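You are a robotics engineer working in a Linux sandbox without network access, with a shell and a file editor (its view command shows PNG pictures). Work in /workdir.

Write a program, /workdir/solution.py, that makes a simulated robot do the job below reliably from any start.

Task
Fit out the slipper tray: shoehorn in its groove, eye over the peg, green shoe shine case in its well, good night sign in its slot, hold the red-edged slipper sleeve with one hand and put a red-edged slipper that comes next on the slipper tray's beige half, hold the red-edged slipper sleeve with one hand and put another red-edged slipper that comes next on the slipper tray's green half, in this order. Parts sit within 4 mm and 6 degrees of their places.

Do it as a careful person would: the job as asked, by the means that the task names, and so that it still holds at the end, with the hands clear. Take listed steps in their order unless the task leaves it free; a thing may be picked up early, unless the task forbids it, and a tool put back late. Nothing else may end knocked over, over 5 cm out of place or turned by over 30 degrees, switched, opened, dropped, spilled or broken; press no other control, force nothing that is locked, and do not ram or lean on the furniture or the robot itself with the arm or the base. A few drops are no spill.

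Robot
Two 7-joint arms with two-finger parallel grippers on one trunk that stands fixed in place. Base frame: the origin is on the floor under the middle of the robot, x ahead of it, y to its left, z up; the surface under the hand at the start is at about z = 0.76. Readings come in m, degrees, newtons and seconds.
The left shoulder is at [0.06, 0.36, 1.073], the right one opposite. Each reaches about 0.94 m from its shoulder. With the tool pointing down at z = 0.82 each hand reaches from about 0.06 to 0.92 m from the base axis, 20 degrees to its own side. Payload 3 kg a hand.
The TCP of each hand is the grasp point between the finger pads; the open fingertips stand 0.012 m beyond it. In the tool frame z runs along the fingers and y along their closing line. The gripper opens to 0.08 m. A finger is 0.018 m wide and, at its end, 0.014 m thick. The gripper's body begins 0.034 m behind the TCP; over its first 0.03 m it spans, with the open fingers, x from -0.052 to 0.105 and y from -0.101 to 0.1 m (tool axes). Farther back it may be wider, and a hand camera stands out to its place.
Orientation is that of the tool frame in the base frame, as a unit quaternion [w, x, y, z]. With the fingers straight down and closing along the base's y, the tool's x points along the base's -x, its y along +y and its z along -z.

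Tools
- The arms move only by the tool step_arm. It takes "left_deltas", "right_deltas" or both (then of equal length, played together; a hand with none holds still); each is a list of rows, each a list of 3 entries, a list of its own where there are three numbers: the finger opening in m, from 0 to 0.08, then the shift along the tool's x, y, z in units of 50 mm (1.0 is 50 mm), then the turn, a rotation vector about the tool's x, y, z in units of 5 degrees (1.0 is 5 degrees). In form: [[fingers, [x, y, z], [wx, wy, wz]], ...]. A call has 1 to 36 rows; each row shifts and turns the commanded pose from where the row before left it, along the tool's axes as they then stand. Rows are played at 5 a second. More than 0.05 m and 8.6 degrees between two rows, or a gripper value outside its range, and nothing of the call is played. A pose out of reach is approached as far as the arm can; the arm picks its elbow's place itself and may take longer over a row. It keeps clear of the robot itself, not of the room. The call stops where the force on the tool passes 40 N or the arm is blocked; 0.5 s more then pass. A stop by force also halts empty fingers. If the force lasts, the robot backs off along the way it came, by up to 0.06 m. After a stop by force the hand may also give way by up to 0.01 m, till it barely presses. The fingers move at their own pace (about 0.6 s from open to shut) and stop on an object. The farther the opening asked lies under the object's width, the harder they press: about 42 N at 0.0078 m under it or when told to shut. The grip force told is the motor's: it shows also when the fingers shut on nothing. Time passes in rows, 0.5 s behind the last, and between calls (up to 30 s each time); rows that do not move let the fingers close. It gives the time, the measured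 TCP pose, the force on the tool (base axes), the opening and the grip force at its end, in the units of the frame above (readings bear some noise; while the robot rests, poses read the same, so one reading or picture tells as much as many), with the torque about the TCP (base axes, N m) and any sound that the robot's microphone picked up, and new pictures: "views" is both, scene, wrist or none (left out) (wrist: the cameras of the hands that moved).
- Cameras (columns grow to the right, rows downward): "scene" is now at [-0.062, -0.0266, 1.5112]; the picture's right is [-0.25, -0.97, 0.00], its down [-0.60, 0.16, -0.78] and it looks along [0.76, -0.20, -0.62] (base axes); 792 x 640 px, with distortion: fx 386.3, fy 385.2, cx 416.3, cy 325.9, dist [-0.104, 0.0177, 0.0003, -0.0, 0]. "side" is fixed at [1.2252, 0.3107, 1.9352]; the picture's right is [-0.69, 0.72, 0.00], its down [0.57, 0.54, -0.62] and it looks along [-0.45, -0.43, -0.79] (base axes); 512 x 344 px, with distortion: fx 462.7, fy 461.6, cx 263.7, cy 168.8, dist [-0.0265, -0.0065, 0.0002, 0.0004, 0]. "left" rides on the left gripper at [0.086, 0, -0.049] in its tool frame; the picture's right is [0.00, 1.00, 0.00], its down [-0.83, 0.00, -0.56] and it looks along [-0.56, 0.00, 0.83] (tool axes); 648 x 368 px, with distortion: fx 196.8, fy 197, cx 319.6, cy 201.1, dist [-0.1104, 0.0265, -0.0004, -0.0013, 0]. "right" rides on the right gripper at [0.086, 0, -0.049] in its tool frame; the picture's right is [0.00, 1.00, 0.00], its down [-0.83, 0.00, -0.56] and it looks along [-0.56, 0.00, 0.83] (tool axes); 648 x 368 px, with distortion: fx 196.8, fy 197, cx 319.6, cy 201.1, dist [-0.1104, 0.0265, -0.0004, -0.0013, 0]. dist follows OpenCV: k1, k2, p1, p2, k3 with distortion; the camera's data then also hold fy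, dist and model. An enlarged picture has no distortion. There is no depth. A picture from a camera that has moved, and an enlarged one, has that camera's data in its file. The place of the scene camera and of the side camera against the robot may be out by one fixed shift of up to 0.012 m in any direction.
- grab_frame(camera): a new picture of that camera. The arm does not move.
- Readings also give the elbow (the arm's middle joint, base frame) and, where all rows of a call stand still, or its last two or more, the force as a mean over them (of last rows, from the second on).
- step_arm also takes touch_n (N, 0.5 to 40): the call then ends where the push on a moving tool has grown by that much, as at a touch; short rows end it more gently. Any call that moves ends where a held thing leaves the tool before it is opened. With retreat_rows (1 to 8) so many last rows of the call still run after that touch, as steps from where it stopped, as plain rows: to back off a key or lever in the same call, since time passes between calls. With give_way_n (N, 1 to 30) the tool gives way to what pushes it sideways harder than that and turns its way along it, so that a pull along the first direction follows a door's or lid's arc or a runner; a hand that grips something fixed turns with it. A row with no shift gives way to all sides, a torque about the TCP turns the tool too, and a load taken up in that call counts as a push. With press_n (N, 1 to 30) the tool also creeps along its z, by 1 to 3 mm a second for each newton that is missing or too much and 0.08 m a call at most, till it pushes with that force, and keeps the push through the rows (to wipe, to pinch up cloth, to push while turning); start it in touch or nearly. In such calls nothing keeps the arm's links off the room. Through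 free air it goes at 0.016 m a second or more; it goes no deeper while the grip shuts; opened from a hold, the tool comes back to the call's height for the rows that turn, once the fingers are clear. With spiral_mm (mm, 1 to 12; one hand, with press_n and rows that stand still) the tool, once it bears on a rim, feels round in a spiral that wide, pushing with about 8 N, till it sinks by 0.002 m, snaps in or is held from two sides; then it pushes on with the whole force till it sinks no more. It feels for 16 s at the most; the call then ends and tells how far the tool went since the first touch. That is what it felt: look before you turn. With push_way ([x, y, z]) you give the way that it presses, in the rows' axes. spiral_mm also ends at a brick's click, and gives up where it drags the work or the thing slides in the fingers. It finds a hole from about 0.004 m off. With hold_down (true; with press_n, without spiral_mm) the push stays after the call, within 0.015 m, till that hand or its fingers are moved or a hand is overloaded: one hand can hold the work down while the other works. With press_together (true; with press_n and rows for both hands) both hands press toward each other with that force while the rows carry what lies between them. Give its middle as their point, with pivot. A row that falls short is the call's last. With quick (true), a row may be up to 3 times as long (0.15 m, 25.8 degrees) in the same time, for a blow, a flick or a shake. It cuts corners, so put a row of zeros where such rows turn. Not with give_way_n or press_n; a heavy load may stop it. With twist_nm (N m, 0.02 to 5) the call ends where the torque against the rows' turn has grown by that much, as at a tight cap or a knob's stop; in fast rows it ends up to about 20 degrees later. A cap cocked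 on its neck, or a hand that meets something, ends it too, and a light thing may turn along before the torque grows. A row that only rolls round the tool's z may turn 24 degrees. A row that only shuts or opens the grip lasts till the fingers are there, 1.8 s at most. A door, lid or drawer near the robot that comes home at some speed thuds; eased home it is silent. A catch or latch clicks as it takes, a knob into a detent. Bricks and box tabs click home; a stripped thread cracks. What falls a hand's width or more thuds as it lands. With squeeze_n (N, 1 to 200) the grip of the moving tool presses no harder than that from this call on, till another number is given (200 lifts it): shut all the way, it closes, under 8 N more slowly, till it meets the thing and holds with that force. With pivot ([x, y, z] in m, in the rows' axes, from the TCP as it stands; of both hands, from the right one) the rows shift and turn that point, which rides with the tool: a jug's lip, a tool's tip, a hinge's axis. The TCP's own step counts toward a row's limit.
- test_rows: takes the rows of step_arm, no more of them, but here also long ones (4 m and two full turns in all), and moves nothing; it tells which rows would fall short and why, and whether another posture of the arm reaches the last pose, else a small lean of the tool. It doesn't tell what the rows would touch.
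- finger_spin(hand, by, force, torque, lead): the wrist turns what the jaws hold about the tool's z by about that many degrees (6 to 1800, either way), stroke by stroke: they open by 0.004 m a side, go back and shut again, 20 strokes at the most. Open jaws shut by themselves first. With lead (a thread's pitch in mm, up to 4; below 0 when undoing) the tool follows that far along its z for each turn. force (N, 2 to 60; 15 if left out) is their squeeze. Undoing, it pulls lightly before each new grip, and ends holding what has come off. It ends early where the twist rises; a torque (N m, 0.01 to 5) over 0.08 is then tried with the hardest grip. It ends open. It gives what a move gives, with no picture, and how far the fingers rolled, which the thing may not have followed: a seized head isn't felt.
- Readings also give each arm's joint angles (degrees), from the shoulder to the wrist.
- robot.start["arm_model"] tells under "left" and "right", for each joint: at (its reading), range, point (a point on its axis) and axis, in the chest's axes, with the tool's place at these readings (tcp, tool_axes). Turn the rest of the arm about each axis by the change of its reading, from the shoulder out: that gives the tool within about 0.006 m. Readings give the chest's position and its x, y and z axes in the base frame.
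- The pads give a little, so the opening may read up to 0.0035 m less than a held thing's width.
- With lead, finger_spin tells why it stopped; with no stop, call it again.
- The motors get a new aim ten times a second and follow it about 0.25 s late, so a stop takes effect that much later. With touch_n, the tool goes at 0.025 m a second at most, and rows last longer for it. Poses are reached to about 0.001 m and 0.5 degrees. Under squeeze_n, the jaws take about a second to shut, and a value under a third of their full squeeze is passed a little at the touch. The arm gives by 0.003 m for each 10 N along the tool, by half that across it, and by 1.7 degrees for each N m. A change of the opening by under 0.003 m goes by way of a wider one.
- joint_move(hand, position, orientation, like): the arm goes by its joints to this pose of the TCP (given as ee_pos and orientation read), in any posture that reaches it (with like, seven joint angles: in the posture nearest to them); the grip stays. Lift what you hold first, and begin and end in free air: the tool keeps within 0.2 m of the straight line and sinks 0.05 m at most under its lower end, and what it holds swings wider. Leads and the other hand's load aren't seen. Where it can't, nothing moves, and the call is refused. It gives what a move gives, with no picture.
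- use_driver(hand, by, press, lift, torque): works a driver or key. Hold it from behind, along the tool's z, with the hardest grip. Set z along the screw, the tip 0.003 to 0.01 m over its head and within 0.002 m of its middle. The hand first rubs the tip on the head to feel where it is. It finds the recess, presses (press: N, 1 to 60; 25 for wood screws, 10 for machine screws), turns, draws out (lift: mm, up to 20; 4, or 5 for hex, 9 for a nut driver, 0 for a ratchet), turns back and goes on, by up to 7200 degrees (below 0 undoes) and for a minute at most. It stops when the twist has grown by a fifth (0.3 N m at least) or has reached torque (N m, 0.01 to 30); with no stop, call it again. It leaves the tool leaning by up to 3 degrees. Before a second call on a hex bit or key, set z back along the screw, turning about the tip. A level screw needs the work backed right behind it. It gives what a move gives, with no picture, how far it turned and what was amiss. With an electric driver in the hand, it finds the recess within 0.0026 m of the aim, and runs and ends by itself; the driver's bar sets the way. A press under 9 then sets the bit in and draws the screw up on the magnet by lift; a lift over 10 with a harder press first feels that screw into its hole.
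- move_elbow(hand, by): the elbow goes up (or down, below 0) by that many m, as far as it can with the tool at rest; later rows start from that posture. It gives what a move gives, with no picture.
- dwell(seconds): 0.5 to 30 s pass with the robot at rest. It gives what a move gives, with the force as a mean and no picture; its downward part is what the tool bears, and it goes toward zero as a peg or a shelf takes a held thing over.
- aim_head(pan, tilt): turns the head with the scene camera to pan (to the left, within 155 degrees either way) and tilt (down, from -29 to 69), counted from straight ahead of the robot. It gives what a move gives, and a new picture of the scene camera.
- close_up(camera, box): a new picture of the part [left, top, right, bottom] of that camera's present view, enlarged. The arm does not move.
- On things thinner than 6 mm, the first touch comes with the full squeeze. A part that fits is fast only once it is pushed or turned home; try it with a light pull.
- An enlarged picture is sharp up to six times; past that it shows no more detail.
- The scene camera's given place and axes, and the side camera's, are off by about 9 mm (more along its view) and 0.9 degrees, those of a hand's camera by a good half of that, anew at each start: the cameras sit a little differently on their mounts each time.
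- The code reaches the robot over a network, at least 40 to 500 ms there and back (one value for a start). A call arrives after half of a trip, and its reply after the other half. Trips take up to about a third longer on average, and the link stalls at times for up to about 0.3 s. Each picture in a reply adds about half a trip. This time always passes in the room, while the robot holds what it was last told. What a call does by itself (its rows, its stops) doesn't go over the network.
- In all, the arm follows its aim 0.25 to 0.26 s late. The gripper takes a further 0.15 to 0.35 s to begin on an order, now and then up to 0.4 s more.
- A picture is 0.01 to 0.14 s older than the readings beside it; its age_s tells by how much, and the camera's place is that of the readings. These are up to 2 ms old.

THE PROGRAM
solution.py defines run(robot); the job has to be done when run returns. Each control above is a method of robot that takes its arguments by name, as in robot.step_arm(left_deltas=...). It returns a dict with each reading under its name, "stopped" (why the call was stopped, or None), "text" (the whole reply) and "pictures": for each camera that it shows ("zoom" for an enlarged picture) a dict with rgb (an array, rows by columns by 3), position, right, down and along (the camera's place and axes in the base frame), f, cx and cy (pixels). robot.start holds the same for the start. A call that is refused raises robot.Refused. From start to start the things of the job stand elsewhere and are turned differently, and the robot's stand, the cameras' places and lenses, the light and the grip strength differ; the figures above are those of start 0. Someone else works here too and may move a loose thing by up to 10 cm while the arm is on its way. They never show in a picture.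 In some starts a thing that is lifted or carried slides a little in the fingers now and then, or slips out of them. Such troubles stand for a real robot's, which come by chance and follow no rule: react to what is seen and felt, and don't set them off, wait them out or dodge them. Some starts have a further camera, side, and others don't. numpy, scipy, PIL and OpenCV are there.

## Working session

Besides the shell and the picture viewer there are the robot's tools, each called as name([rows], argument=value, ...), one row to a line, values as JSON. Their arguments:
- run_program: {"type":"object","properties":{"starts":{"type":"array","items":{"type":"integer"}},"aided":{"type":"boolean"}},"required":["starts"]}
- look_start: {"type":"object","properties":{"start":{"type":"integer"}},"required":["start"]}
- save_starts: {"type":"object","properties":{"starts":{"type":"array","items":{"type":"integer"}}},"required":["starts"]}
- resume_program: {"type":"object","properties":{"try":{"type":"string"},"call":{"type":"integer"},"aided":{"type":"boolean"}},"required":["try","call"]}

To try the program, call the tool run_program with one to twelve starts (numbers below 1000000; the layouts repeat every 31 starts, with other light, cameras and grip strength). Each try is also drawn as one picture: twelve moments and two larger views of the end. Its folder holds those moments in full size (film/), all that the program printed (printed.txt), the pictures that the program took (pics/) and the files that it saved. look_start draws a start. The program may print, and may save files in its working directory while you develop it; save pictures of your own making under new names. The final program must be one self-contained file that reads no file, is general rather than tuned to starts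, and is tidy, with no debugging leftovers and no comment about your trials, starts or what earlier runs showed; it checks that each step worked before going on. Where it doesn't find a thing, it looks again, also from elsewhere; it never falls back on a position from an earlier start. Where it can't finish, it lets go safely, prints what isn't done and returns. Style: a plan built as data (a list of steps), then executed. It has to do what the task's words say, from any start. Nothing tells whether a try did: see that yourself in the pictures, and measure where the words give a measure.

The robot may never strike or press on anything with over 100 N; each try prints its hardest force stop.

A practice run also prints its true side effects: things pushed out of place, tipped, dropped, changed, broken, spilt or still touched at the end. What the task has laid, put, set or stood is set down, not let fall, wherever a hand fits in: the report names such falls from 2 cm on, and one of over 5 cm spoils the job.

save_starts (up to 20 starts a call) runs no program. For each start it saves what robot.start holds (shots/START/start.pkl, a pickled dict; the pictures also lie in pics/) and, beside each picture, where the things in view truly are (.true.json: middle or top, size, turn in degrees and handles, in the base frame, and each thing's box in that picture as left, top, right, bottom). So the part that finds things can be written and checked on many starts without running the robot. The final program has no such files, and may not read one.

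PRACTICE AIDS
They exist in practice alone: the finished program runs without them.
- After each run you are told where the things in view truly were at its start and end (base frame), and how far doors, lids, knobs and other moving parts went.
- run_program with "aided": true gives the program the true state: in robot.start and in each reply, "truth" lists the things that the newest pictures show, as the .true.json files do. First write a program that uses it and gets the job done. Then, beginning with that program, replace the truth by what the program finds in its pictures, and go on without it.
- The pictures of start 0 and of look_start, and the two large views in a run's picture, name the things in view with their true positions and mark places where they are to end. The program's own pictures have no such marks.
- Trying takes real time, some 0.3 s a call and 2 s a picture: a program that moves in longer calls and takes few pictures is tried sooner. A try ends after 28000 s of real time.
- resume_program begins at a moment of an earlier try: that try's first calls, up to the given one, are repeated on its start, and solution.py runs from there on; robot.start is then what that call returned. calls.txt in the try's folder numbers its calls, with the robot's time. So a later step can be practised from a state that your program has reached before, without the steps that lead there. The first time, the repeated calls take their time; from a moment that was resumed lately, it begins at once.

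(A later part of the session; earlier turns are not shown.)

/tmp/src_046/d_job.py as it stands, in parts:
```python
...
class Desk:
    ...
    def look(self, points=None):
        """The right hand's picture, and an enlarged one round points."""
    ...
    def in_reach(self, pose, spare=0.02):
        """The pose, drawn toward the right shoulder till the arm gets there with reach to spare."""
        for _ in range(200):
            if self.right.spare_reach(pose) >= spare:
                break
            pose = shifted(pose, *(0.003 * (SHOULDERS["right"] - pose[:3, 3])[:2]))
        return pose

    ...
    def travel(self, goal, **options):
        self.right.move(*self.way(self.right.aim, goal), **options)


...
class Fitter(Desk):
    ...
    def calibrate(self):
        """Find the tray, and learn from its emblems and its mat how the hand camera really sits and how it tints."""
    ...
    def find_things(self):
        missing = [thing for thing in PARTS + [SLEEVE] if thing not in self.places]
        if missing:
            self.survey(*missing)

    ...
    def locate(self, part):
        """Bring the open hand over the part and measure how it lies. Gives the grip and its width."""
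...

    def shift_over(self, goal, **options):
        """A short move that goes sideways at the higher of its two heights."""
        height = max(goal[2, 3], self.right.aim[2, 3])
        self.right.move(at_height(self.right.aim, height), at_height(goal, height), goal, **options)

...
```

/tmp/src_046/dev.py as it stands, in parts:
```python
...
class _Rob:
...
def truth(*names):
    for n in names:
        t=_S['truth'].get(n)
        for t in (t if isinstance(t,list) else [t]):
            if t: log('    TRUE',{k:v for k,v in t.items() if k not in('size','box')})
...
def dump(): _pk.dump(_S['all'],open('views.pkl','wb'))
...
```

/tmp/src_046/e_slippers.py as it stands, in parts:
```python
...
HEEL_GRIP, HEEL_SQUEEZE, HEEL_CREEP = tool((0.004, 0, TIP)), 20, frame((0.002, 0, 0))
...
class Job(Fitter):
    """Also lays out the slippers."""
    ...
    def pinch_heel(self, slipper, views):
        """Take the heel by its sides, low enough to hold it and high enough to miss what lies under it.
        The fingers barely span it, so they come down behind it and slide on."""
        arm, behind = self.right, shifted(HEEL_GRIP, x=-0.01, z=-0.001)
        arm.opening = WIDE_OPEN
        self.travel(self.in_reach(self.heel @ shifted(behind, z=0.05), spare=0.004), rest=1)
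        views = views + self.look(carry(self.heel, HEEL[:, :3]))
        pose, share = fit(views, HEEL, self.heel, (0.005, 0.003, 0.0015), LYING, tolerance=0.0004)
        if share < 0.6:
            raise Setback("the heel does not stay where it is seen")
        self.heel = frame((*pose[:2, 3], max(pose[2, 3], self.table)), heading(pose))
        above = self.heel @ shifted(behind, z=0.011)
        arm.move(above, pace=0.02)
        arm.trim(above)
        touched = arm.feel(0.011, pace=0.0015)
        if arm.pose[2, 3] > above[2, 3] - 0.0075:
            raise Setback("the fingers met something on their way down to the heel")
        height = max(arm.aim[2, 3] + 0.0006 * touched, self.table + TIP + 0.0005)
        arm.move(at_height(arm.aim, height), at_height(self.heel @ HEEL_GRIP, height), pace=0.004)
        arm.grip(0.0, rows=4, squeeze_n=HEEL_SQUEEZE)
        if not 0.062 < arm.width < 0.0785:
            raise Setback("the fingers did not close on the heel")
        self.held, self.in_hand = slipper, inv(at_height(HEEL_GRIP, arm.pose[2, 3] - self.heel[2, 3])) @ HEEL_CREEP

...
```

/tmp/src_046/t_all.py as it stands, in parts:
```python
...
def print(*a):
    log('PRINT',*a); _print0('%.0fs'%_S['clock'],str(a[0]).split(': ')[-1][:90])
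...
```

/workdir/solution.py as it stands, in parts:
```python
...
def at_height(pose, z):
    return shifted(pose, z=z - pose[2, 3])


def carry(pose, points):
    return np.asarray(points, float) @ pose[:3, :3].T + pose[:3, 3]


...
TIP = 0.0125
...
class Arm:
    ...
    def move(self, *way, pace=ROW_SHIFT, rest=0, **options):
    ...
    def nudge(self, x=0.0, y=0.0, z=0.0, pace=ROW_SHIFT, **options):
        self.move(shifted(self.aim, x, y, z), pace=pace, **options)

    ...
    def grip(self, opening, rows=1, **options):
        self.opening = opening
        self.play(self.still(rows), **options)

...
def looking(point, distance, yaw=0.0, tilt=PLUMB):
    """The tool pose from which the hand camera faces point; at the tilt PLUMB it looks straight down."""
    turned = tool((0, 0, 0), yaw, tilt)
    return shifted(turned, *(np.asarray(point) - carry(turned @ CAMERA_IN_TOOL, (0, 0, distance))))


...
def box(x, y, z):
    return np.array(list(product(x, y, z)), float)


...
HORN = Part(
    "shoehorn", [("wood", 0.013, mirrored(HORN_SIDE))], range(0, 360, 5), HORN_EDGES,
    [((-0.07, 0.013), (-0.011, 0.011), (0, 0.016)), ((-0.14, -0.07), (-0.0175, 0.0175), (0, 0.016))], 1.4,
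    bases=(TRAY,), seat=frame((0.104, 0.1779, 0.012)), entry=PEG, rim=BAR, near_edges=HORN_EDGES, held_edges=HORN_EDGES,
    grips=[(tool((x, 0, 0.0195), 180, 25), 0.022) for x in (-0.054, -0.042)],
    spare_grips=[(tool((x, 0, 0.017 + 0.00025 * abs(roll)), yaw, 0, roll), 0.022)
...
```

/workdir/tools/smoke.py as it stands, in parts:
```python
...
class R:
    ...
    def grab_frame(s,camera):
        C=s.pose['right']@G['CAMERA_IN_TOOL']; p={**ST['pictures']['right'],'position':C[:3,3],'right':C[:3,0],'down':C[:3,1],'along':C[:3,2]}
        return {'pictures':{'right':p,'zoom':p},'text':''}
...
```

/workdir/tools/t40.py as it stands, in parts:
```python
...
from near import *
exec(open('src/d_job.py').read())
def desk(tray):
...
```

View /workdir/view/m.png

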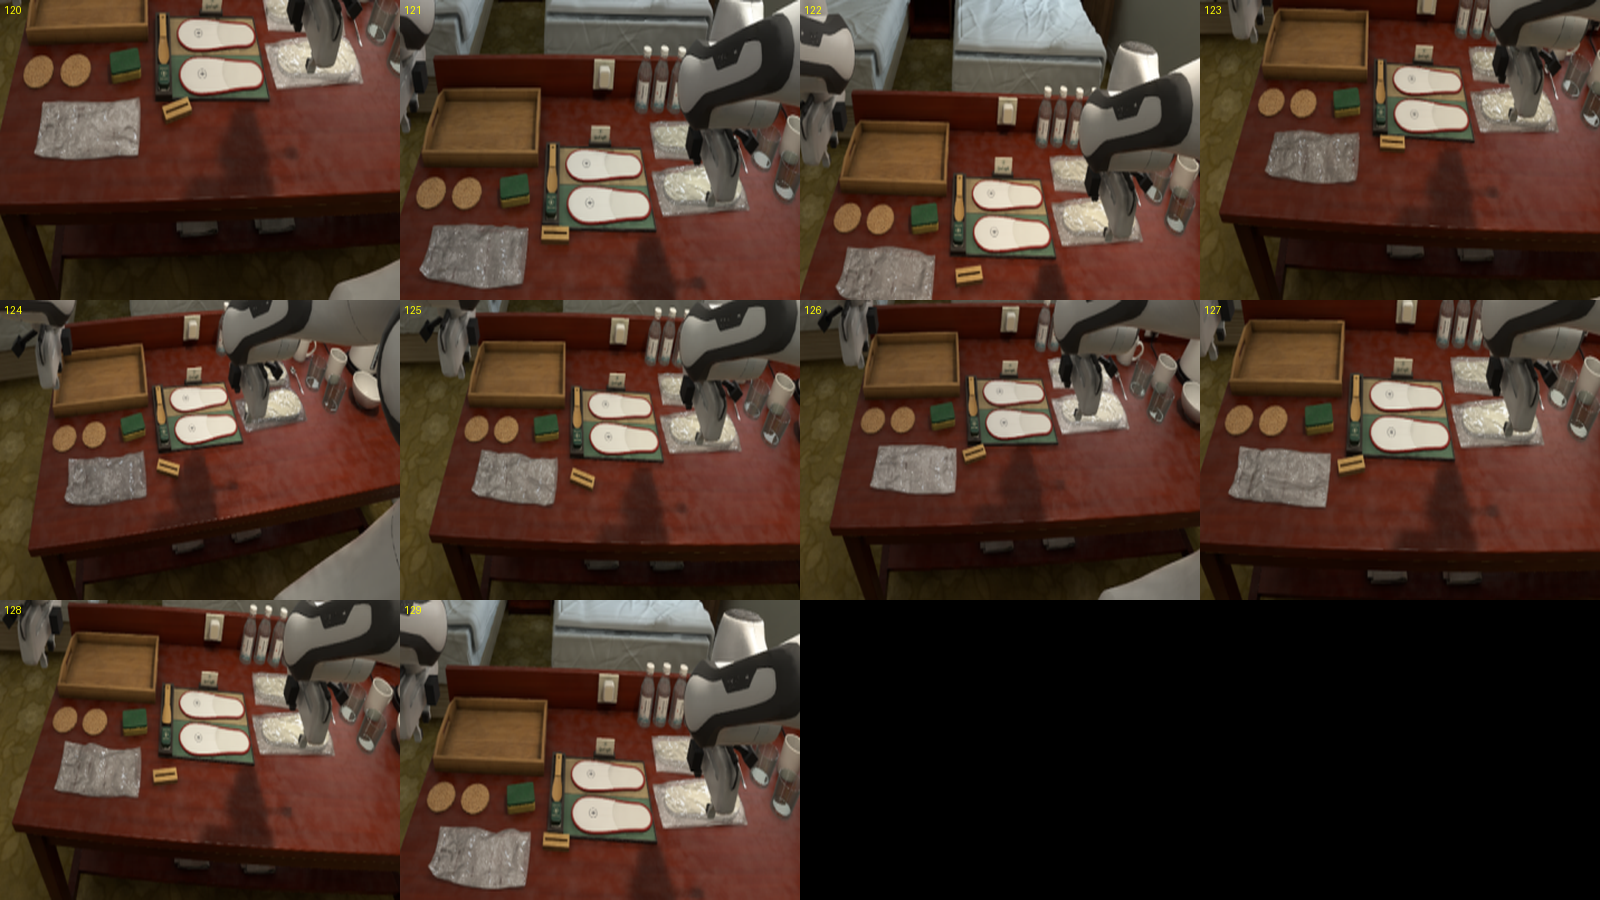

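View /workdir/view/m2.png

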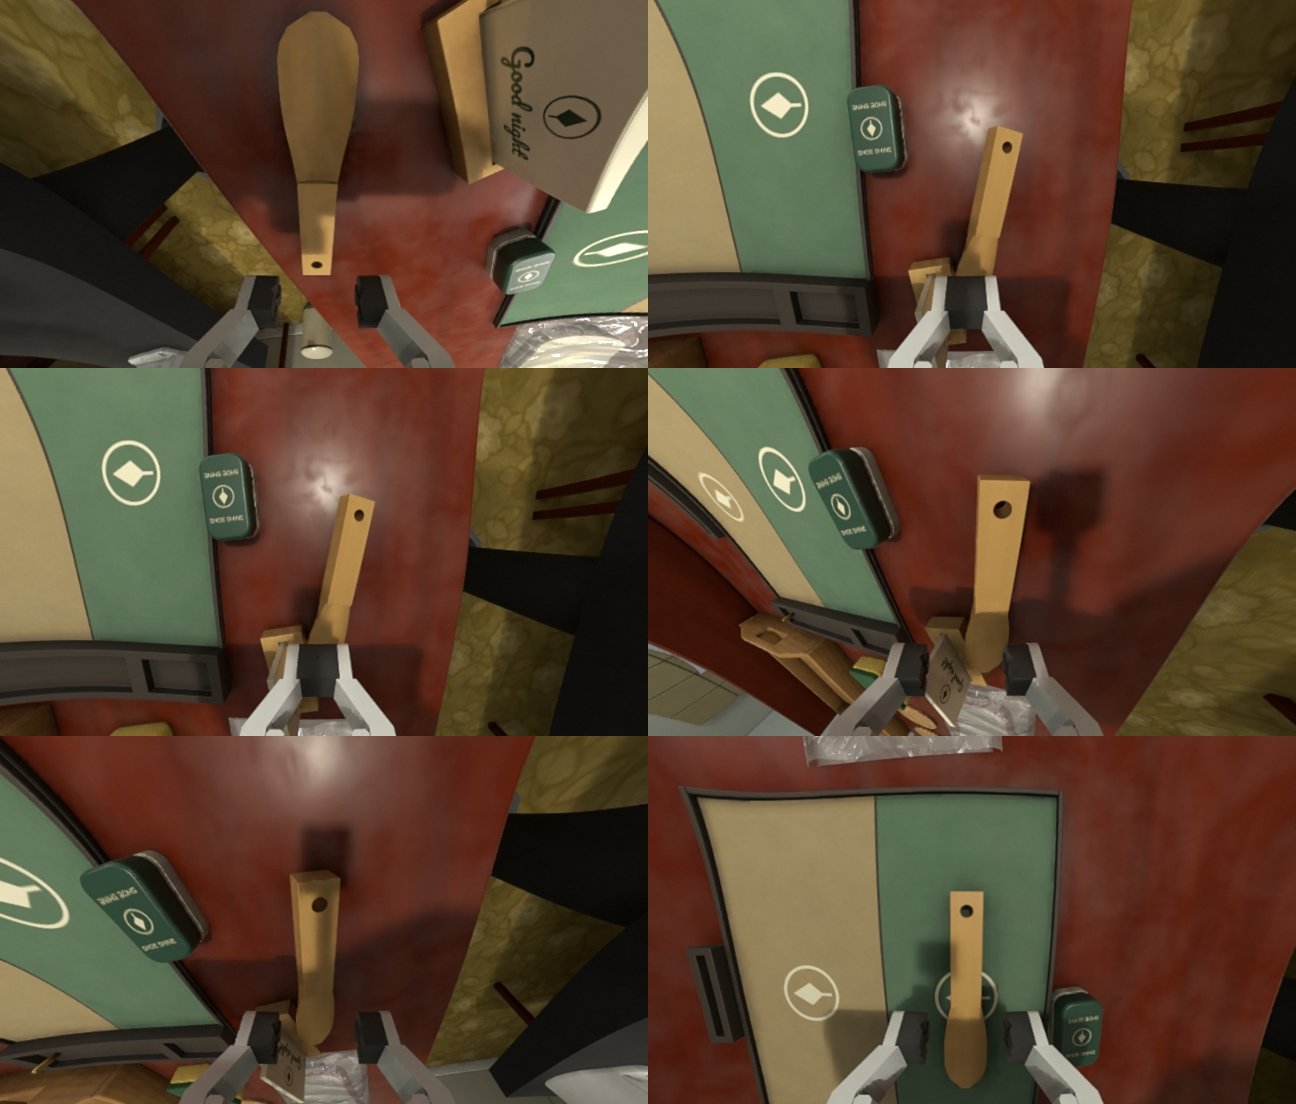

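```bash
cd /workdir && sed -n 76,112p runs/045_start128/calls.txt | tr '\n' ';'; echo; cat runs/045_start128/pics/101_right.json | head -c 900; echo; ls runs | grep -E '^04[0-4]' | tr '\n' ' '; grep -l "tilt': 1[678]" runs/04*/log.txt; grep -h "DROP shoehorn" runs/04*/printed.txt | cut -c1-170
```

```text
76 109.0 s step_arm;77 111.7 s step_arm;78 114.6 s step_arm;79 116.1 s step_arm;80 117.6 s step_arm;81 118.1 s test_rows;82 120.0 s step_arm;83 120.3 s grab_frame;84 120.9 s close_up;85 122.9 s step_arm;86 124.5 s step_arm;87 126.3 s step_arm;88 127.7 s step_arm;89 131.6 s step_arm;90 132.0 s grab_frame;91 132.6 s close_up;92 134.4 s step_arm;93 135.4 s step_arm;94 136.5 s step_arm;95 139.8 s step_arm;96 141.8 s step_arm;97 143.2 s step_arm;98 143.7 s grab_frame;99 144.3 s close_up;100 145.2 s test_rows;101 150.4 s step_arm;102 150.8 s grab_frame;103 151.4 s close_up;104 152.7 s step_arm;105 154.6 s step_arm;106 156.8 s step_arm;107 158.3 s step_arm;108 162.2 s step_arm;109 162.6 s grab_frame;110 163.2 s close_up;111 166.2 s step_arm;112 169.1 s step_arm;
{"position": [0.7215, -0.2439, 0.9202], "right": [-1.0, 0.0111, -0.0013], "down": [0.0108, 0.9883, 0.1528], "along": [0.003, 0.1528, -0.9883], "f": 196.8, "cx": 319.6, "cy": 201.1, "fy": 197.0, "dist": [-0.1104, 0.0265, -0.0004, -0.0013, 0], "model": "radial", "age_s": 0.044}
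040_start100 040_start101 040_start102 040_start103 040_start104 040_start67 040_start68 040_start78 040_start80 040_start83 041_start105 041_start106 041_start107 041_start108 041_start109 041_start110 041_start111 041_start112 042_start105 042_start106 042_start107 042_start108 042_start109 042_start110 042_start111 043_start105 043_start106 043_start107 043_start108 043_start109 043_start113 043_start114 043_start115 044_start106 044_start107 044_start109 044_start113 044_start115 044_start116 044_start117 runs/041_start105/log.txt
runs/041_start110/log.txt
runs/042_start110/log.txt
DROP shoehorn [0.829, -0.145, 0.807] -> ([0.833, -0.146, 0.78], -90.0, 0, [0.772, 0.788])
DROP shoehorn [0.629, -0.265, 0.853] -> ([0.655, -0.225, 0.777], -86.0, 3, [0.765, 0.789])
DROP shoehorn [0.778, 0.002, 0.854] -> ([0.754, -0.011, 0.788], -168.0, 0, [0.78, 0.796])
DROP shoehorn [0.571, -0.086, 0.823] -> ([0.546, -0.059, 0.768], 3.0, 0, [0.76, 0.776])
DROP shoehorn [0.759, -0.032, 0.823] -> ([0.728, -0.048, 0.775], -81.0, 2, [0.765, 0.785])
DROP shoehorn [0.636, -0.058, 0.854] -> ([0.674, -0.106, 0.782], 158.0, 170, [0.76, 0.803])
DROP shoehorn [0.583, -0.113, 0.854] -> ([0.556, -0.118, 0.768], -171.0, 0, [0.76, 0.776])
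DROP shoehorn [0.767, 0.001, 0.853] -> ([0.726, -0.006, 0.788], -156.0, 0, [0.78, 0.796])
DROP shoehorn [0.826, -0.146, 0.808] -> ([0.831, -0.146, 0.78], -90.0, 0, [0.772, 0.788])
DROP shoehorn [0.631, -0.265, 0.854] -> ([0.628, -0.303, 0.794], -61.0, 0, [0.786, 0.802])
DROP shoehorn [0.777, 0.0, 0.853] -> ([0.753, -0.008, 0.788], -159.0, 0, [0.78, 0.796])
DROP shoehorn [0.573, -0.084, 0.82] -> ([0.537, -0.067, 0.768], 19.0, 0, [0.76, 0.776])
DROP shoehorn [0.76, -0.033, 0.818] -> ([0.73, -0.046, 0.775], -81.0, 2, [0.765, 0.785])
DROP shoehorn [0.636, -0.058, 0.852] -> ([0.686, -0.127, 0.773], 121.0, 180, [0.765, 0.781])
DROP shoehorn [0.585, -0.111, 0.853] -> ([0.567, -0.118, 0.768], -173.0, 0, [0.76, 0.776])
DROP shoehorn [0.827, -0.145, 0.808] -> ([0.83, -0.145, 0.78], -91.0, 0, [0.772, 0.788])
DROP shoehorn [0.63, -0.264, 0.854] -> ([0.639, -0.292, 0.794], -31.0, 0, [0.786, 0.802])
DROP shoehorn [0.777, 0.002, 0.854] -> ([0.752, -0.005, 0.788], -158.0, 0, [0.78, 0.796])
DROP shoehorn [0.57, -0.085, 0.819] -> ([0.545, -0.063, 0.768], 20.0, 0, [0.76, 0.776])
DROP shoehorn [0.758, -0.032, 0.818] -> ([0.727, -0.046, 0.775], -80.0, 2, [0.765, 0.785])
DROP shoehorn [0.622, -0.091, 0.851] -> ([0.561, -0.1, 0.768], 169.0, 0, [0.76, 0.776])
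DROP shoehorn [0.628, -0.023, 0.854] -> ([0.641, -0.104, 0.776], 91.0, 6, [0.76, 0.792])
DROP shoehorn [0.539, -0.201, 0.839] -> ([0.541, -0.203, 0.768], -164.0, 0, [0.76, 0.776])
DROP shoehorn [0.776, 0.001, 0.854] -> ([0.751, -0.006, 0.788], -160.0, 0, [0.78, 0.796])
DROP shoehorn [0.757, -0.031, 0.823] -> ([0.725, -0.045, 0.775], -88.0, 2, [0.765, 0.785])
DROP shoehorn [0.703, -0.162, 0.819] -> ([0.666, -0.137, 0.776], 121.0, 3, [0.765, 0.788])
DROP shoehorn [0.632, -0.17, 0.854] -> ([0.556, -0.174, 0.776], -78.0, 6, [0.76, 0.792])
DROP shoehorn [0.778, -0.091, 0.851] -> ([0.76, -0.093, 0.788], -146.0, 0, [0.78, 0.796])
```

```bash
cd /workdir && R=runs/045_start123; awk 'NR>=85 && NR<=135' $R/calls.txt | cut -c1-90 | tr '\n' ';'; echo; ls $R/pics/*.png | xargs -n1 basename | tr '\n' ' '; ls $R/film; cat $R/printed.txt
```

```text
85 128.3 s close_up;86 130.3 s step_arm;87 133.8 s step_arm;88 135.4 s step_arm;89 136.9 s step_arm;90 140.7 s step_arm;91 142.0 s step_arm;92 143.5 s step_arm;93 143.7 s grab_frame;94 144.1 s close_up;95 150.2 s step_arm;96 150.4 s grab_frame;97 150.8 s close_up;98 152.3 s step_arm;99 153.2 s step_arm;100 155.5 s step_arm;101 157.2 s step_arm;102 158.7 s step_arm;103 164.3 s step_arm;104 164.5 s grab_frame;105 164.8 s close_up;106 171.0 s step_arm;107 171.2 s grab_frame;108 171.5 s close_up;109 173.0 s step_arm;110 175.5 s step_arm;111 177.0 s step_arm;112 178.9 s step_arm;113 180.3 s step_arm;114 182.8 s step_arm;115 187.1 s step_arm;116 194.7 s step_arm;117 198.8 s step_arm;118 200.2 s step_arm;119 201.1 s step_arm;120 202.7 s step_arm;121 204.4 s step_arm;122 205.7 s step_arm;123 207.1 s step_arm;124 208.9 s step_arm;125 209.1 s grab_frame;126 209.5 s close_up;127 215.2 s step_arm;128 215.4 s grab_frame;129 215.7 s close_up;130 217.6 s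 step_arm;131 221.1 s step_arm;132 223.5 s step_arm;133 225.0 s step_arm;134 228.3 s step_arm;135 229.6 s step_arm;
000_left.png 000_right.png 000_scene.png 000_side.png 003_right.png 006_right.png 008_right.png 011_right.png 013_right.png 015_right.png 018_right.png 025_right.png 029_right.png 030_zoom.png 037_right.png 039_zoom.png 046_right.png 047_zoom.png 051_right.png 052_zoom.png 059_right.png 061_zoom.png 067_right.png 068_zoom.png 072_right.png 073_zoom.png 080_right.png 081_zoom.png 089_right.png 090_zoom.png 093_right.png 095_right.png 103_right.png 104_zoom.png 114_right.png 115_zoom.png 118_right.png 119_zoom.png 127_right.png 128_zoom.png 131_right.png 132_zoom.png 152_right.png 153_zoom.png 155_right.png 156_zoom.png 166_right.png 167_zoom.png 169_right.png 170_zoom.png 190_right.png 192_zoom.png 00_0s.png
01_23s.png
02_42s.png
03_60s.png
04_76s.png
05_96s.png
06_119s.png
07_142s.png
08_171s.png
09_206s.png
10_245s.png
11_289s.png
hold the sleeve and put a slipper on the beige half: the right arm did not arrive: stopped in row 4 (right hand): the force on the tool passed its limit at 40 N (the readings are from after the stop); the commanded pose is now the measured one
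The slipper tray is fitted out.
```

```bash
cd /workdir && cat > /tmp/peek.py <<'E'
def run(robot):
    s=robot.start
    print({k:s.get(k) for k in('clock','right_ee_pos','right_orientation','right_wrist_force','right_torque','right_grip_width','right_joint angles','right_elbow','stopped')})
    robot.grab_frame(camera='right'); r=robot.grab_frame(camera='scene'); robot.grab_frame(camera='side')
    for t in r.get('truth',[]):
        if t['name'] in('good night sign','shoehorn','red-edged slipper'): print({k:v for k,v in t.items() if k not in('box','size')})
E
cp /tmp/peek.py solution.py; python3 - <<'E'
from PIL import Image
S=Image.new('RGB',(648*2,400*2))
for i,a in enumerate(['film/09_206s.png','pics/152_right.png','pics/155_right.png','pics/131_right.png']):
    S.paste(Image.open(f'/workdir/runs/045_start123/{a}').convert('RGB'),(i%2*648,i//2*400))
S.save('/workdir/view/m.png')
E
```

```text
(no output)
```

View /workdir/view/m.png

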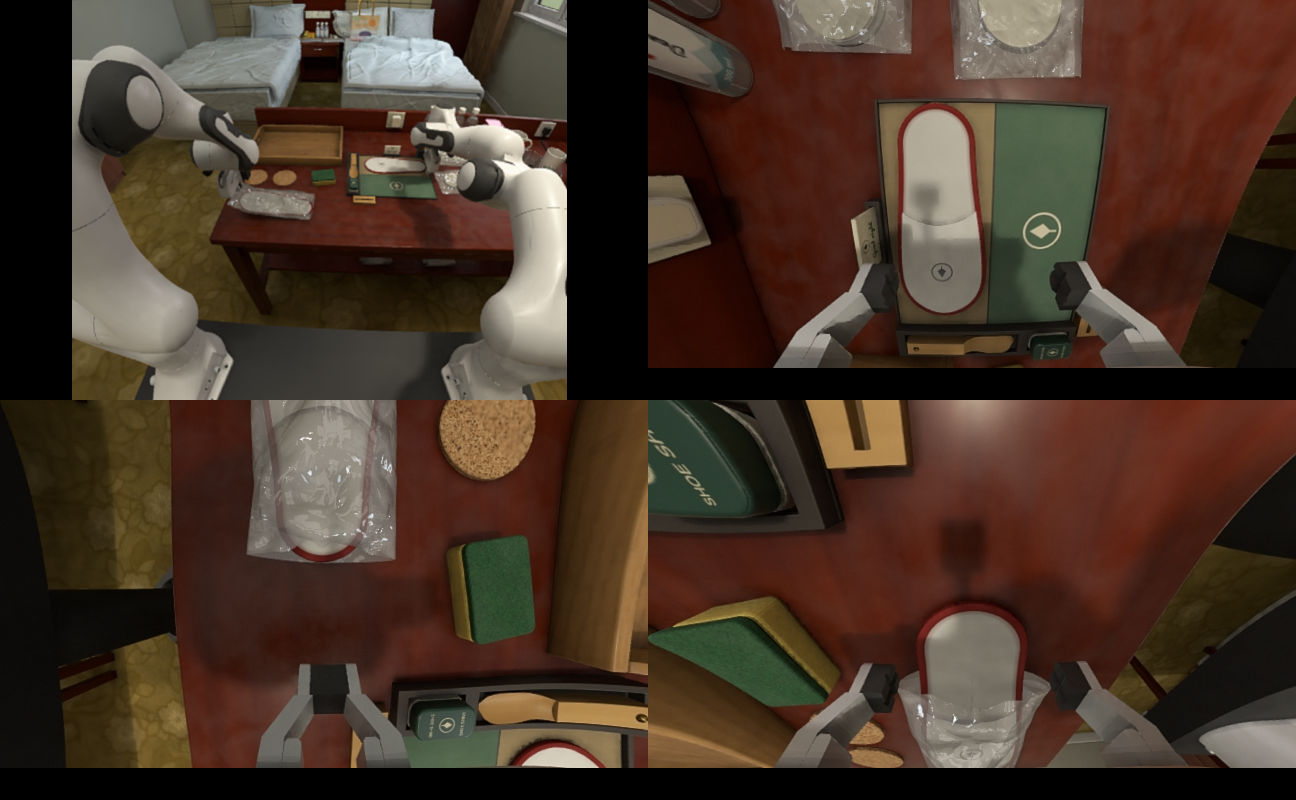

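resume_program(try="045_start123", call=119, aided=true)

```text
start 123: the program ran to its end; ended at 202 s after 3 calls; force stops 1, the hardest at 40 N; side effects: turndown upper is still touched; turndown sleeve is still touched; picture: runs/046_start123/film.png
truly, at the start (base frame, m): shoehorn middle [0.52, -0.052, 0.768], turned 132.0 degrees; shoe shine case middle [0.563, -0.216, 0.773], turned -17.0 degrees; good night sign middle [0.636, -0.086, 0.792], turned -91.0 degrees; red-edged slipper middle [0.59, 0.196, 0.773]; red-edged slipper sleeve middle [0.59, 0.174, 0.769]; slipper tray's beige half top [0.89, -0.224, 0.765], turned -90.0 degrees; red-edged slipper middle [0.59, 0.195, 0.764]; slipper tray's green half top [0.759, -0.224, 0.765], turned -90.0 degrees; sign holder middle [0.636, -0.086, 0.767], turned -91.0 degrees; sponge middle [0.755, 0.08, 0.776]; coaster middle [0.76, 0.245, 0.763], turned -90.0 degrees; slipper tray middle [0.834, -0.2, 0.775], turned -90.0 degrees; coaster middle [0.76, 0.37, 0.763], turned -90.0 degrees
truly, at the end (base frame, m): shoehorn middle [0.839, -0.047, 0.78], turned -91.0 degrees; shoe shine case middle [0.704, -0.046, 0.785], turned -91.0 degrees; good night sign middle [0.939, -0.224, 0.792], turned -90.0 degrees; red-edged slipper middle [0.86, -0.224, 0.77]; red-edged slipper sleeve middle [0.591, 0.255, 0.801]; slipper tray's beige half top [0.861, -0.224, 0.765], turned -90.0 degrees; red-edged slipper middle [0.589, 0.255, 0.783]; slipper tray's green half top [0.73, -0.223, 0.765], turned -90.0 degrees; coaster middle [0.76, 0.37, 0.763], turned -90.0 degrees; slipper tray middle [0.805, -0.2, 0.775], turned -90.0 degrees; slipper sleeve middle [0.774, -0.559, 0.769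]; coaster middle [0.76, 0.245, 0.763], turned -90.0 degrees; grey-edged slipper middle [0.776, -0.58, 0.776]; slipper sleeve middle [0.95, -0.579, 0.769]; grey-edged slipper middle [0.774, -0.58, 0.764]; plain slipper middle [0.948, -0.589, 0.764]
{'clock': 201.1, 'right_ee_pos': [0.86, -0.3594, 0.7826], 'right_orientation': [0.015, -0.704, 0.71, -0.013], 'right_wrist_force': [0.2, -1.5, 0.2], 'right_torque': [0.04, 0.02, -0.05], 'right_grip_width': 0.0689, 'right_joint angles': [-6.3, 72.7, 13.6, 45.7, -14.6, 60.7, -85.1], 'right_elbow': [0.3862, -0.3768, 1.0914], 'stopped': None}
{'name': 'shoehorn', 'centre': [0.839, -0.047, 0.78], 'yaw': -91.0, 'tilt': 0, 'foot_top_z': [0.772, 0.788]}
{'name': 'good night sign', 'centre': [0.939, -0.224, 0.792], 'yaw': -90.0, 'tilt': 0, 'foot_top_z': [0.765, 0.82]}
{'name': 'red-edged slipper', 'centre': [0.86, -0.224, 0.77], 'corners': [[0.89, -0.36, 0.777], [0.899, -0.113, 0.77], [0.819, -0.113, 0.77], [0.83, -0.36, 0.775]], 'top_z': 0.781}
{'name': 'red-edged slipper', 'centre': [0.589, 0.255, 0.783], 'corners': [[0.622, 0.122, 0.764], [0.629, 0.365, 0.802], [0.549, 0.365, 0.802], [0.556, 0.122, 0.764]], 'top_z': 0.806}
```

resume_program(try="045_start123", call=101, aided=true)

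```text
start 123: the program ran to its end; ended at 158 s after 3 calls; force stops 1, the hardest at 40 N; side effects: turndown upper is still touched; turndown sleeve is still touched; picture: runs/047_start123/film.png
truly, at the start (base frame, m): shoehorn middle [0.52, -0.052, 0.768], turned 132.0 degrees; shoe shine case middle [0.563, -0.216, 0.773], turned -17.0 degrees; good night sign middle [0.636, -0.086, 0.792], turned -91.0 degrees; red-edged slipper middle [0.59, 0.196, 0.773]; red-edged slipper sleeve middle [0.59, 0.174, 0.769]; slipper tray's beige half top [0.89, -0.224, 0.765], turned -90.0 degrees; red-edged slipper middle [0.59, 0.195, 0.764]; slipper tray's green half top [0.759, -0.224, 0.765], turned -90.0 degrees; sign holder middle [0.636, -0.086, 0.767], turned -91.0 degrees; sponge middle [0.755, 0.08, 0.776]; coaster middle [0.76, 0.245, 0.763], turned -90.0 degrees; slipper tray middle [0.834, -0.2, 0.775], turned -90.0 degrees; coaster middle [0.76, 0.37, 0.763], turned -90.0 degrees
truly, at the end (base frame, m): shoehorn middle [0.838, -0.047, 0.78], turned -90.0 degrees; shoe shine case middle [0.703, -0.046, 0.785], turned -91.0 degrees; good night sign middle [0.939, -0.224, 0.792], turned -90.0 degrees; red-edged slipper middle [0.591, 0.184, 0.781]; red-edged slipper sleeve middle [0.591, 0.254, 0.801]; slipper tray's beige half top [0.861, -0.224, 0.765], turned -90.0 degrees; red-edged slipper middle [0.589, 0.254, 0.782]; slipper tray's green half top [0.73, -0.224, 0.765], turned -90.0 degrees; sign holder middle [0.636, -0.086, 0.767], turned -91.0 degrees; sponge middle [0.755, 0.08, 0.776]; coaster middle [0.76, 0.37, 0.763], turned -90.0 degrees; coaster middle [0.76, 0.245, 0.763], turned -90.0 degrees; slipper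 tray middle [0.805, -0.2, 0.775], turned -90.0 degrees; wooden tray middle [0.99, 0.215, 0.791], turned -90.0 degrees
{'clock': 157.2, 'right_ee_pos': [0.5902, 0.0522, 0.7721], 'right_orientation': [-0.001, -0.706, 0.708, -0.001], 'right_wrist_force': [-0.3, -2.0, 1.3], 'right_torque': [0.01, 0.07, 0.02], 'right_grip_width': 0.0801, 'right_joint angles': [20.2, 48.3, 19.6, 95.8, -23.0, 40.0, -38.3], 'right_elbow': [0.3209, -0.2348, 1.2242], 'stopped': 'stopped in row 4 (right hand): the force on the tool passed its limit at 40 N (the readings are from after the stop); the commanded pose is now the measured one'}
{'name': 'shoehorn', 'centre': [0.838, -0.047, 0.78], 'yaw': -90.0, 'tilt': 0, 'foot_top_z': [0.772, 0.788]}
{'name': 'good night sign', 'centre': [0.939, -0.224, 0.792], 'yaw': -90.0, 'tilt': 0, 'foot_top_z': [0.765, 0.82]}
{'name': 'red-edged slipper', 'centre': [0.591, 0.184, 0.781], 'corners': [[0.624, 0.05, 0.764], [0.631, 0.294, 0.799], [0.551, 0.294, 0.797], [0.558, 0.05, 0.764]], 'top_z': 0.802}
{'name': 'red-edged slipper', 'centre': [0.589, 0.254, 0.782], 'corners': [[0.622, 0.121, 0.764], [0.628, 0.364, 0.801], [0.549, 0.364, 0.802], [0.556, 0.121, 0.764]], 'top_z': 0.805}
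```

```bash
cd /workdir && ls runs/047_start123/pics/*.png; python3 - <<'E'
from PIL import Image
import glob
f=[x for x in sorted(glob.glob('/workdir/runs/047_start123/pics/*.png')) if '/000_' not in x]
S=Image.new('RGB',(648*2,400*2))
for i,a in enumerate(['/workdir/runs/045_start123/pics/114_right.png','/workdir/runs/045_start123/pics/118_right.png']+f[:2]):
    im=Image.open(a).convert('RGB')
    if 'scene' in a: im=im.crop((200,150,560,372)).resize((648,400))
    S.paste(im,(i%2*648,i//2*400))
S.save('/workdir/view/m.png')
E
```

```text
runs/047_start123/pics/125_right.png
runs/047_start123/pics/126_scene.png
runs/047_start123/pics/127_side.png
```

View /workdir/view/m.png

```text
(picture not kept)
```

```bash
cd /workdir; cp /tmp/solution_046.py solution.py; for r in runs/040_start*; do grep -A3 "feel<pinch_heel" $r/log.txt | grep -E "pinch_heel" | awk -v r=${r##*start} '{print r, $0}' | sed -E 's/<pinch_heel[^ ]*//; s/ q \[[^]]*\]//; s/STOP.*/STOP/' | cut -c1-135; done | grep -v "grip<\|grip " | head -50; cat tools/t39.py | head -20
```

```text
100  236.6   #153 feel r 8 [589.2  94.4 772.2  89.6   0.2  -0. ] F [-0.3, 0.2, 1.7] w1.7/80.0 g16/0  
100  237.9   #154 move r 3 [589.5  96.  772.4  89.7   0.3  -0. ] F [0.5, -0.8, -1.1] w1.7/80.0 g17/0 STOP
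100  257.2   #165 feel r 8 [589.4  95.5 772.2  89.6   0.2  -0. ] F [1.1, 0.5, 1.0] w1.7/80.0 g16/0 STOP
100  258.5   #166 move r 3 [588.5 103.2 772.2  89.6   0.2  -0. ] F [0.7, 0.2, 0.8] w1.7/80.0 g16/0  
100  260.6   -- pinch_heel  heel [589.2  99.9 761.    0.    0.   89.7]
100  333.3   #207 feel r 8 [589.1 103.3 772.8  89.4   0.2   0.1] F [0.5, -0.3, -0.5] w1.7/80.0 g17/0  
100  334.6   #208 move r 3 [589.1 112.6 772.7  89.4   0.2   0.1] F [-0.5, 0.5, 0.4] w1.7/80.0 g17/0  
100  337.4   -- pinch_heel  heel [589.6 108.3 761.3   0.    0.   89.2]
101  195.1   #140 feel r 8 [588.7  -9.8 779.4  89.8   0.1   0.1] F [-0.5, 0.3, -1.3] w1.5/79.5 g17/0  
101  196.3   #141 move r 3 [588.9   0.9 779.4  89.8   0.1   0.1] F [0.3, 0.2, -1.5] w1.5/79.5 g17/0  
101  198.4   -- pinch_heel  heel [588.5  -2.6 766.8   0.    0.   89.8]
101  243.8   #165 feel r 8 [591.9  -0.6 772.3  89.9  -0.1   0.1] F [0.3, 0.3, -0.6] w1.5/79.5 g16/0 STOP
101  244.9   #166 move r 3 [589.8  10.3 773.1  89.4  -0.2   0. ] F [0.1, -0.2, 0.0] w1.5/79.5 g17/0  
101  247.1   -- pinch_heel  heel [590.5   5.5 759.9   0.    0.   89.7]
102  205.3   #137 feel r 8 [590.9 -40.1 777.   89.3  -0.2   0.2] F [0.3, -0.2, -0.4] w1.7/80.0 g15/0  
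102  206.6   #138 move r 3 [590.3 -29.1 777.2  88.9  -0.2   0.1] F [0.4, 0.5, 0.8] w1.7/80.0 g16/0  
102  208.5   -- pinch_heel  heel [589.4 -34.2 766.    0.    0.   89. ]
102  270.0   #171 feel r 8 [590.  -47.  772.4  89.4  -0.2   0. ] F [-0.2, 1.4, 0.7] w1.7/79.6 g16/0 STOP
102  271.2   #172 move r 3 [590.  -39.4 772.5  89.4  -0.2   0. ] F [-0.1, 0.2, 0.7] w1.7/79.6 g16/0  
102  273.1   -- pinch_heel  heel [590.3 -41.9 759.6   0.    0.   89.4]
103  172.5   #110 feel r 8 [587.   15.9 772.8  89.5  -0.1  -0.1] F [0.0, -0.1, -0.2] w1.6/79.8 g17/0  
103  173.9   #111 move r 3 [586.8  25.4 772.9  89.5  -0.1  -0.1] F [0.0, -0.2, 0.0] w1.6/79.8 g17/0  
103  175.8   -- pinch_heel  heel [587.6  21.7 761.6   0.    0.   89.4]
103  237.8   #143 feel r 8 [589.1  -2.7 772.5  89.6  -0.1  -0.1] F [0.1, 0.2, 1.2] w1.6/79.7 g17/0  
103  239.1   #144 move r 3 [589.5   7.8 772.4  89.6   0.    0. ] F [0.0, -1.1, 2.7] w1.6/79.5 g17/0  
103  240.9   -- pinch_heel  heel [588.9   4.1 760.6   0.    0.   89.5]
104  162.2   #105 feel r 8 [589.9 -55.5 772.8  89.6   0.    0. ] F [0.5, -0.2, -0.1] w1.7/80.1 g16/0  
104  163.5   #106 move r 3 [589.8 -44.4 772.4  90.2   0.    0. ] F [0.2, -0.2, -0.8] w1.7/80.1 g16/0  
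104  165.6   -- pinch_heel  heel [590.2 -48.  760.7   0.    0.   89.9]
104  230.6   #139 feel r 8 [588.4 -53.5 772.5  90.5  -0.    0.2] F [0.1, -1.0, 0.3] w1.7/80.0 g16/0 STOP
104  231.9   #140 move r 3 [589.1 -42.4 772.8  90.6  -0.    0.2] F [-0.9, -0.2, 0.0] w1.7/80.0 g16/0  
104  234.0   -- pinch_heel  heel [588.7 -47.2 759.8   0.    0.   90.5]
67  216.8   #162 feel r 8 [586.6 107.2 772.3  89.4   0.4  -0.1] F [-0.4, -0.6, 0.8] w1.6/79.5 g15/0  
67  218.0   #163 move r 3 [585.9 117.2 772.2  89.4   0.    0. ] F [-0.9, 1.3, 2.2] w1.6/79.4 g14/0  
67  220.8   -- pinch_heel  heel [587.1 112.6 761.    0.    0.   89.6]
67  279.6   #195 feel r 8 [585.9 101.7 772.4  89.    0.    0.2] F [-0.1, -0.6, 0.3] w1.6/79.7 g14/0 STOP
67  280.8   #196 move r 3 [586.8 111.5 772.3  89.4   0.1   0.1] F [0.5, -1.0, 2.2] w1.6/79.6 g15/0  
67  283.0   -- pinch_heel  heel [586.7 107.5 760.    0.    0.   89.2]
68  229.8   #160 feel r 8 [590.   88.3 778.4  89.4   0.2  -0. ] F [-0.3, 0.5, 0.1] w1.8/79.9 g19/0  
68  231.1   #161 move r 3 [589.1  98.1 777.4  89.2   0.2  -0. ] F [0.9, -0.7, -0.1] w1.8/79.9 g19/0  
68  233.3   -- pinch_heel  heel [590.   94.6 767.    0.    0.   89.1]
68  280.9   #184 feel r 8 [589.5  96.8 772.4  88.5   0.1  -0.2] F [0.1, -0.3, 0.9] w1.8/79.5 g19/0 STOP
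68  282.2   #185 move r 3 [589.6 107.7 772.9  88.5   0.2   0.3] F [-0.1, -1.1, -0.2] w1.8/79.5 g19/0  
68  284.4   -- pinch_heel  heel [589.9 103.5 759.9   0.    0.   88.8]
78  209.2   #128 feel r 8 [590.3  92.4 778.6  89.8   0.1   0.1] F [0.4, 0.2, -0.2] w1.6/79.9 g18/0  
78  210.7   #129 move r 3 [590.1 102.8 778.6  89.8   0.1   0.2] F [-0.4, -0.3, 1.2] w1.6/79.9 g18/0  
78  212.9   -- pinch_heel  heel [590.5  98.9 767.1   0.    0.   89.8]
78  262.4   #153 feel r 8 [589.4 101.2 772.5  89.4  -0.   -0.2] F [-0.3, -0.1, 0.2] w1.6/79.9 g18/0 STOP
78  263.9   #154 move r 3 [591.3 112.  772.7  88.7   0.2  -0. ] F [-0.6, 0.7, 0.6] w1.6/79.9 g18/0  
78  266.1   -- pinch_heel  heel [590.6 107.6 759.8   0.    0.   89. ]
import re,glob,sys,numpy as np
tot=0;ev=0;holds=0
for run in sorted(glob.glob('runs/0[234]*_*')):
    try: L=open(run+'/log.txt').read().split('\n')
    except: continue
    t0=None;step=''; had=False; n=0
    if not any('grip<pick' in l for l in L): continue
    tot+=1
    for i,l in enumerate(L):
        if '== ' in l: step=l.split('== ')[1][:28]
        if 'grip<pick' in l or 'grip<pinch_heel' in l: t0=float(l.split()[0]); holds+=1; n+=1
        if ('PRINT' in l and ('held thing left' in l or 'slipped out' in l)) and t0 and 'left arm' not in l:
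            prev=[x for x in L[:i] if ' #' in x and ' r ' in x][-1]
            print(run[5:],step[8:],'hold',n,'dt %.1f'%(float(l.split()[0])-t0),re.sub(' +',' ',prev.split('#')[1])[:75]); had=True
    ev+=had
print(tot,ev,holds)
```

```bash
cd /workdir && python3 - <<'E'
p='src/e_slippers.py'; s=open(p).read()
a='''        height = max(arm.aim[2, 3] + 0.0006 * touched, self.table + TIP + 0.0005)
        arm.move(at_height(arm.aim, height), at_height(self.heel @ HEEL_GRIP, height), pace=0.004)
'''
b='''        goal = at_height(self.heel @ HEEL_GRIP, max(arm.aim[2, 3] + 0.0006 * touched, self.table + TIP + 0.0005))
        self.shift_over(goal, rise=0.0015, pace=0.004)
'''
assert a in s; s=s.replace(a,b); open(p,'w').write(s)
p='src/d_job.py'; s=open(p).read()
a='''    def shift_over(self, goal, **options):
        """A short move that goes sideways at the higher of its two heights."""
        height = max(goal[2, 3], self.right.aim[2, 3])
'''
b='''    def shift_over(self, goal, rise=0.0, **options):
        """A short move that goes sideways no lower than it begins, and at least rise higher than it ends."""
        height = max(goal[2, 3] + rise, self.right.aim[2, 3])
'''
assert a in s; s=s.replace(a,b); open(p,'w').write(s)
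E
cat > src/t_horn0.py <<'E'
def run(robot):
    _S['lag']=0; job=Job(_Rob(robot)); _S['job']=job
    try:
        job.right.grip(0.08); job.right.nudge(z=0.08)
        job.calibrate(); job.find_things(); job.locate(HORN); P=job.places[HORN]; truth('shoehorn')
        _pk.dump(P,open('horn.pkl','wb')); job.right.opening=0.0
        mid=carry(P,(-0.085,0,0.008))
        for yaw,tilt,d in ((0,-15,0.17),(0,10,0.17),(90,25,0.17),(180,0,0.17),(0,-30,0.19)):
            job.travel(job.in_reach(looking(mid,d,yaw,tilt)),rest=1); job.look(carry(P,box((-0.145,0.015),(-0.02,0.02),(0,0.016))))
    except Exception: _print0(_tb.format_exc())
    dump()
E
cat src/{a_base,b_sight,c_things,d_job,e_slippers,dev,t_all,t_horn0}.py > solution.py
```

```text
(no output)
```

resume_program(try="045_start128", call=80, aided=true)

```text
start 128: the program ran to its end; ended at 142 s after 15 calls; force stops 0; side effects: none; picture: runs/048_start128/film.png
truly, at the start (base frame, m): shoehorn middle [0.496, -0.015, 0.768], turned 158.0 degrees; shoe shine case middle [0.639, -0.148, 0.773], turned 13.0 degrees; good night sign middle [0.591, 0.003, 0.792], turned -80.0 degrees; red-edged slipper middle [0.59, 0.245, 0.764]; red-edged slipper sleeve middle [0.59, 0.224, 0.769]; slipper tray's beige half top [0.89, -0.174, 0.765], turned -90.0 degrees; red-edged slipper middle [0.59, 0.246, 0.773]; slipper tray's green half top [0.759, -0.174, 0.765], turned -90.0 degrees; sign holder middle [0.591, 0.003, 0.767], turned -80.0 degrees; sponge middle [0.755, 0.13, 0.776]; coaster middle [0.76, 0.295, 0.763], turned -90.0 degrees; coaster middle [0.76, 0.42, 0.763], turned -90.0 degrees; slipper tray middle [0.834, -0.15, 0.775], turned -90.0 degrees
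truly, at the end (base frame, m): shoehorn middle [0.721, -0.179, 0.773], turned -1.0 degrees; shoe shine case middle [0.633, -0.147, 0.773], turned 5.0 degrees; good night sign middle [0.591, 0.003, 0.792], turned -80.0 degrees; red-edged slipper middle [0.59, 0.245, 0.764]; red-edged slipper sleeve middle [0.59, 0.224, 0.769]; slipper tray's beige half top [0.852, -0.174, 0.765], turned -90.0 degrees; red-edged slipper middle [0.59, 0.246, 0.773]; slipper tray's green half top [0.721, -0.173, 0.765], turned -90.0 degrees; slipper tray middle [0.796, -0.149, 0.775], turned -90.0 degrees; slipper sleeve middle [0.774, -0.509, 0.769]; grey-edged slipper middle [0.776, -0.53, 0.776]; grey-edged slipper middle [0.774, -0.53, 0.764]; sign holder middle [0.591, 0.003, 0.767], turned -80.0 degrees; slipper sleeve middle [0.95, -0.529, 0.769]; plain slipper middle [0.951, -0.54, 0.775]; plain slipper middle [0.948, -0.539, 0.764]
Traceback (most recent call last):
  File "solution.py", line 1790, in run
    job.calibrate(); job.find_things(); job.locate(HORN); P=job.places[HORN]; truth('shoehorn')
    ~~~~~~~~~~~~~^^
  File "solution.py", line 941, in calibrate
    raise Setback("the pictures of the tray do not agree")
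<run_path>.Setback: the pictures of the tray do not agree
```

run_program(starts=[123], aided=true)

```text
start 123: the program ran to its end; ended at 51 s after 34 calls; force stops 0; side effects: none; picture: runs/049_start123/film.png
truly, at the start (base frame, m): shoehorn middle [0.52, -0.052, 0.768], turned 132.0 degrees; shoe shine case middle [0.563, -0.216, 0.773], turned -17.0 degrees; good night sign middle [0.636, -0.086, 0.792], turned -91.0 degrees; red-edged slipper middle [0.59, 0.196, 0.773]; red-edged slipper sleeve middle [0.59, 0.174, 0.769]; slipper tray's beige half top [0.89, -0.224, 0.765], turned -90.0 degrees; red-edged slipper middle [0.59, 0.195, 0.764]; slipper tray's green half top [0.759, -0.224, 0.765], turned -90.0 degrees; sign holder middle [0.636, -0.086, 0.767], turned -91.0 degrees; sponge middle [0.755, 0.08, 0.776]; coaster middle [0.76, 0.245, 0.763], turned -90.0 degrees; slipper tray middle [0.834, -0.2, 0.775], turned -90.0 degrees; coaster middle [0.76, 0.37, 0.763], turned -90.0 degrees
truly, at the end (base frame, m): shoehorn middle [0.52, -0.052, 0.768], turned 132.0 degrees; shoe shine case middle [0.563, -0.216, 0.773], turned -17.0 degrees; good night sign middle [0.636, -0.086, 0.792], turned -91.0 degrees; red-edged slipper middle [0.59, 0.196, 0.773]; red-edged slipper sleeve middle [0.59, 0.174, 0.769]; slipper tray's beige half top [0.89, -0.224, 0.765], turned -90.0 degrees; red-edged slipper middle [0.59, 0.195, 0.764]; slipper tray's green half top [0.759, -0.224, 0.765], turned -90.0 degrees; sign holder middle [0.636, -0.086, 0.767], turned -91.0 degrees; sponge middle [0.755, 0.08, 0.776]; slipper tray middle [0.834, -0.2, 0.775], turned -90.0 degrees; coaster middle [0.76, 0.245, 0.763],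 turned -90.0 degrees; coaster middle [0.76, 0.37, 0.763], turned -90.0 degrees
```

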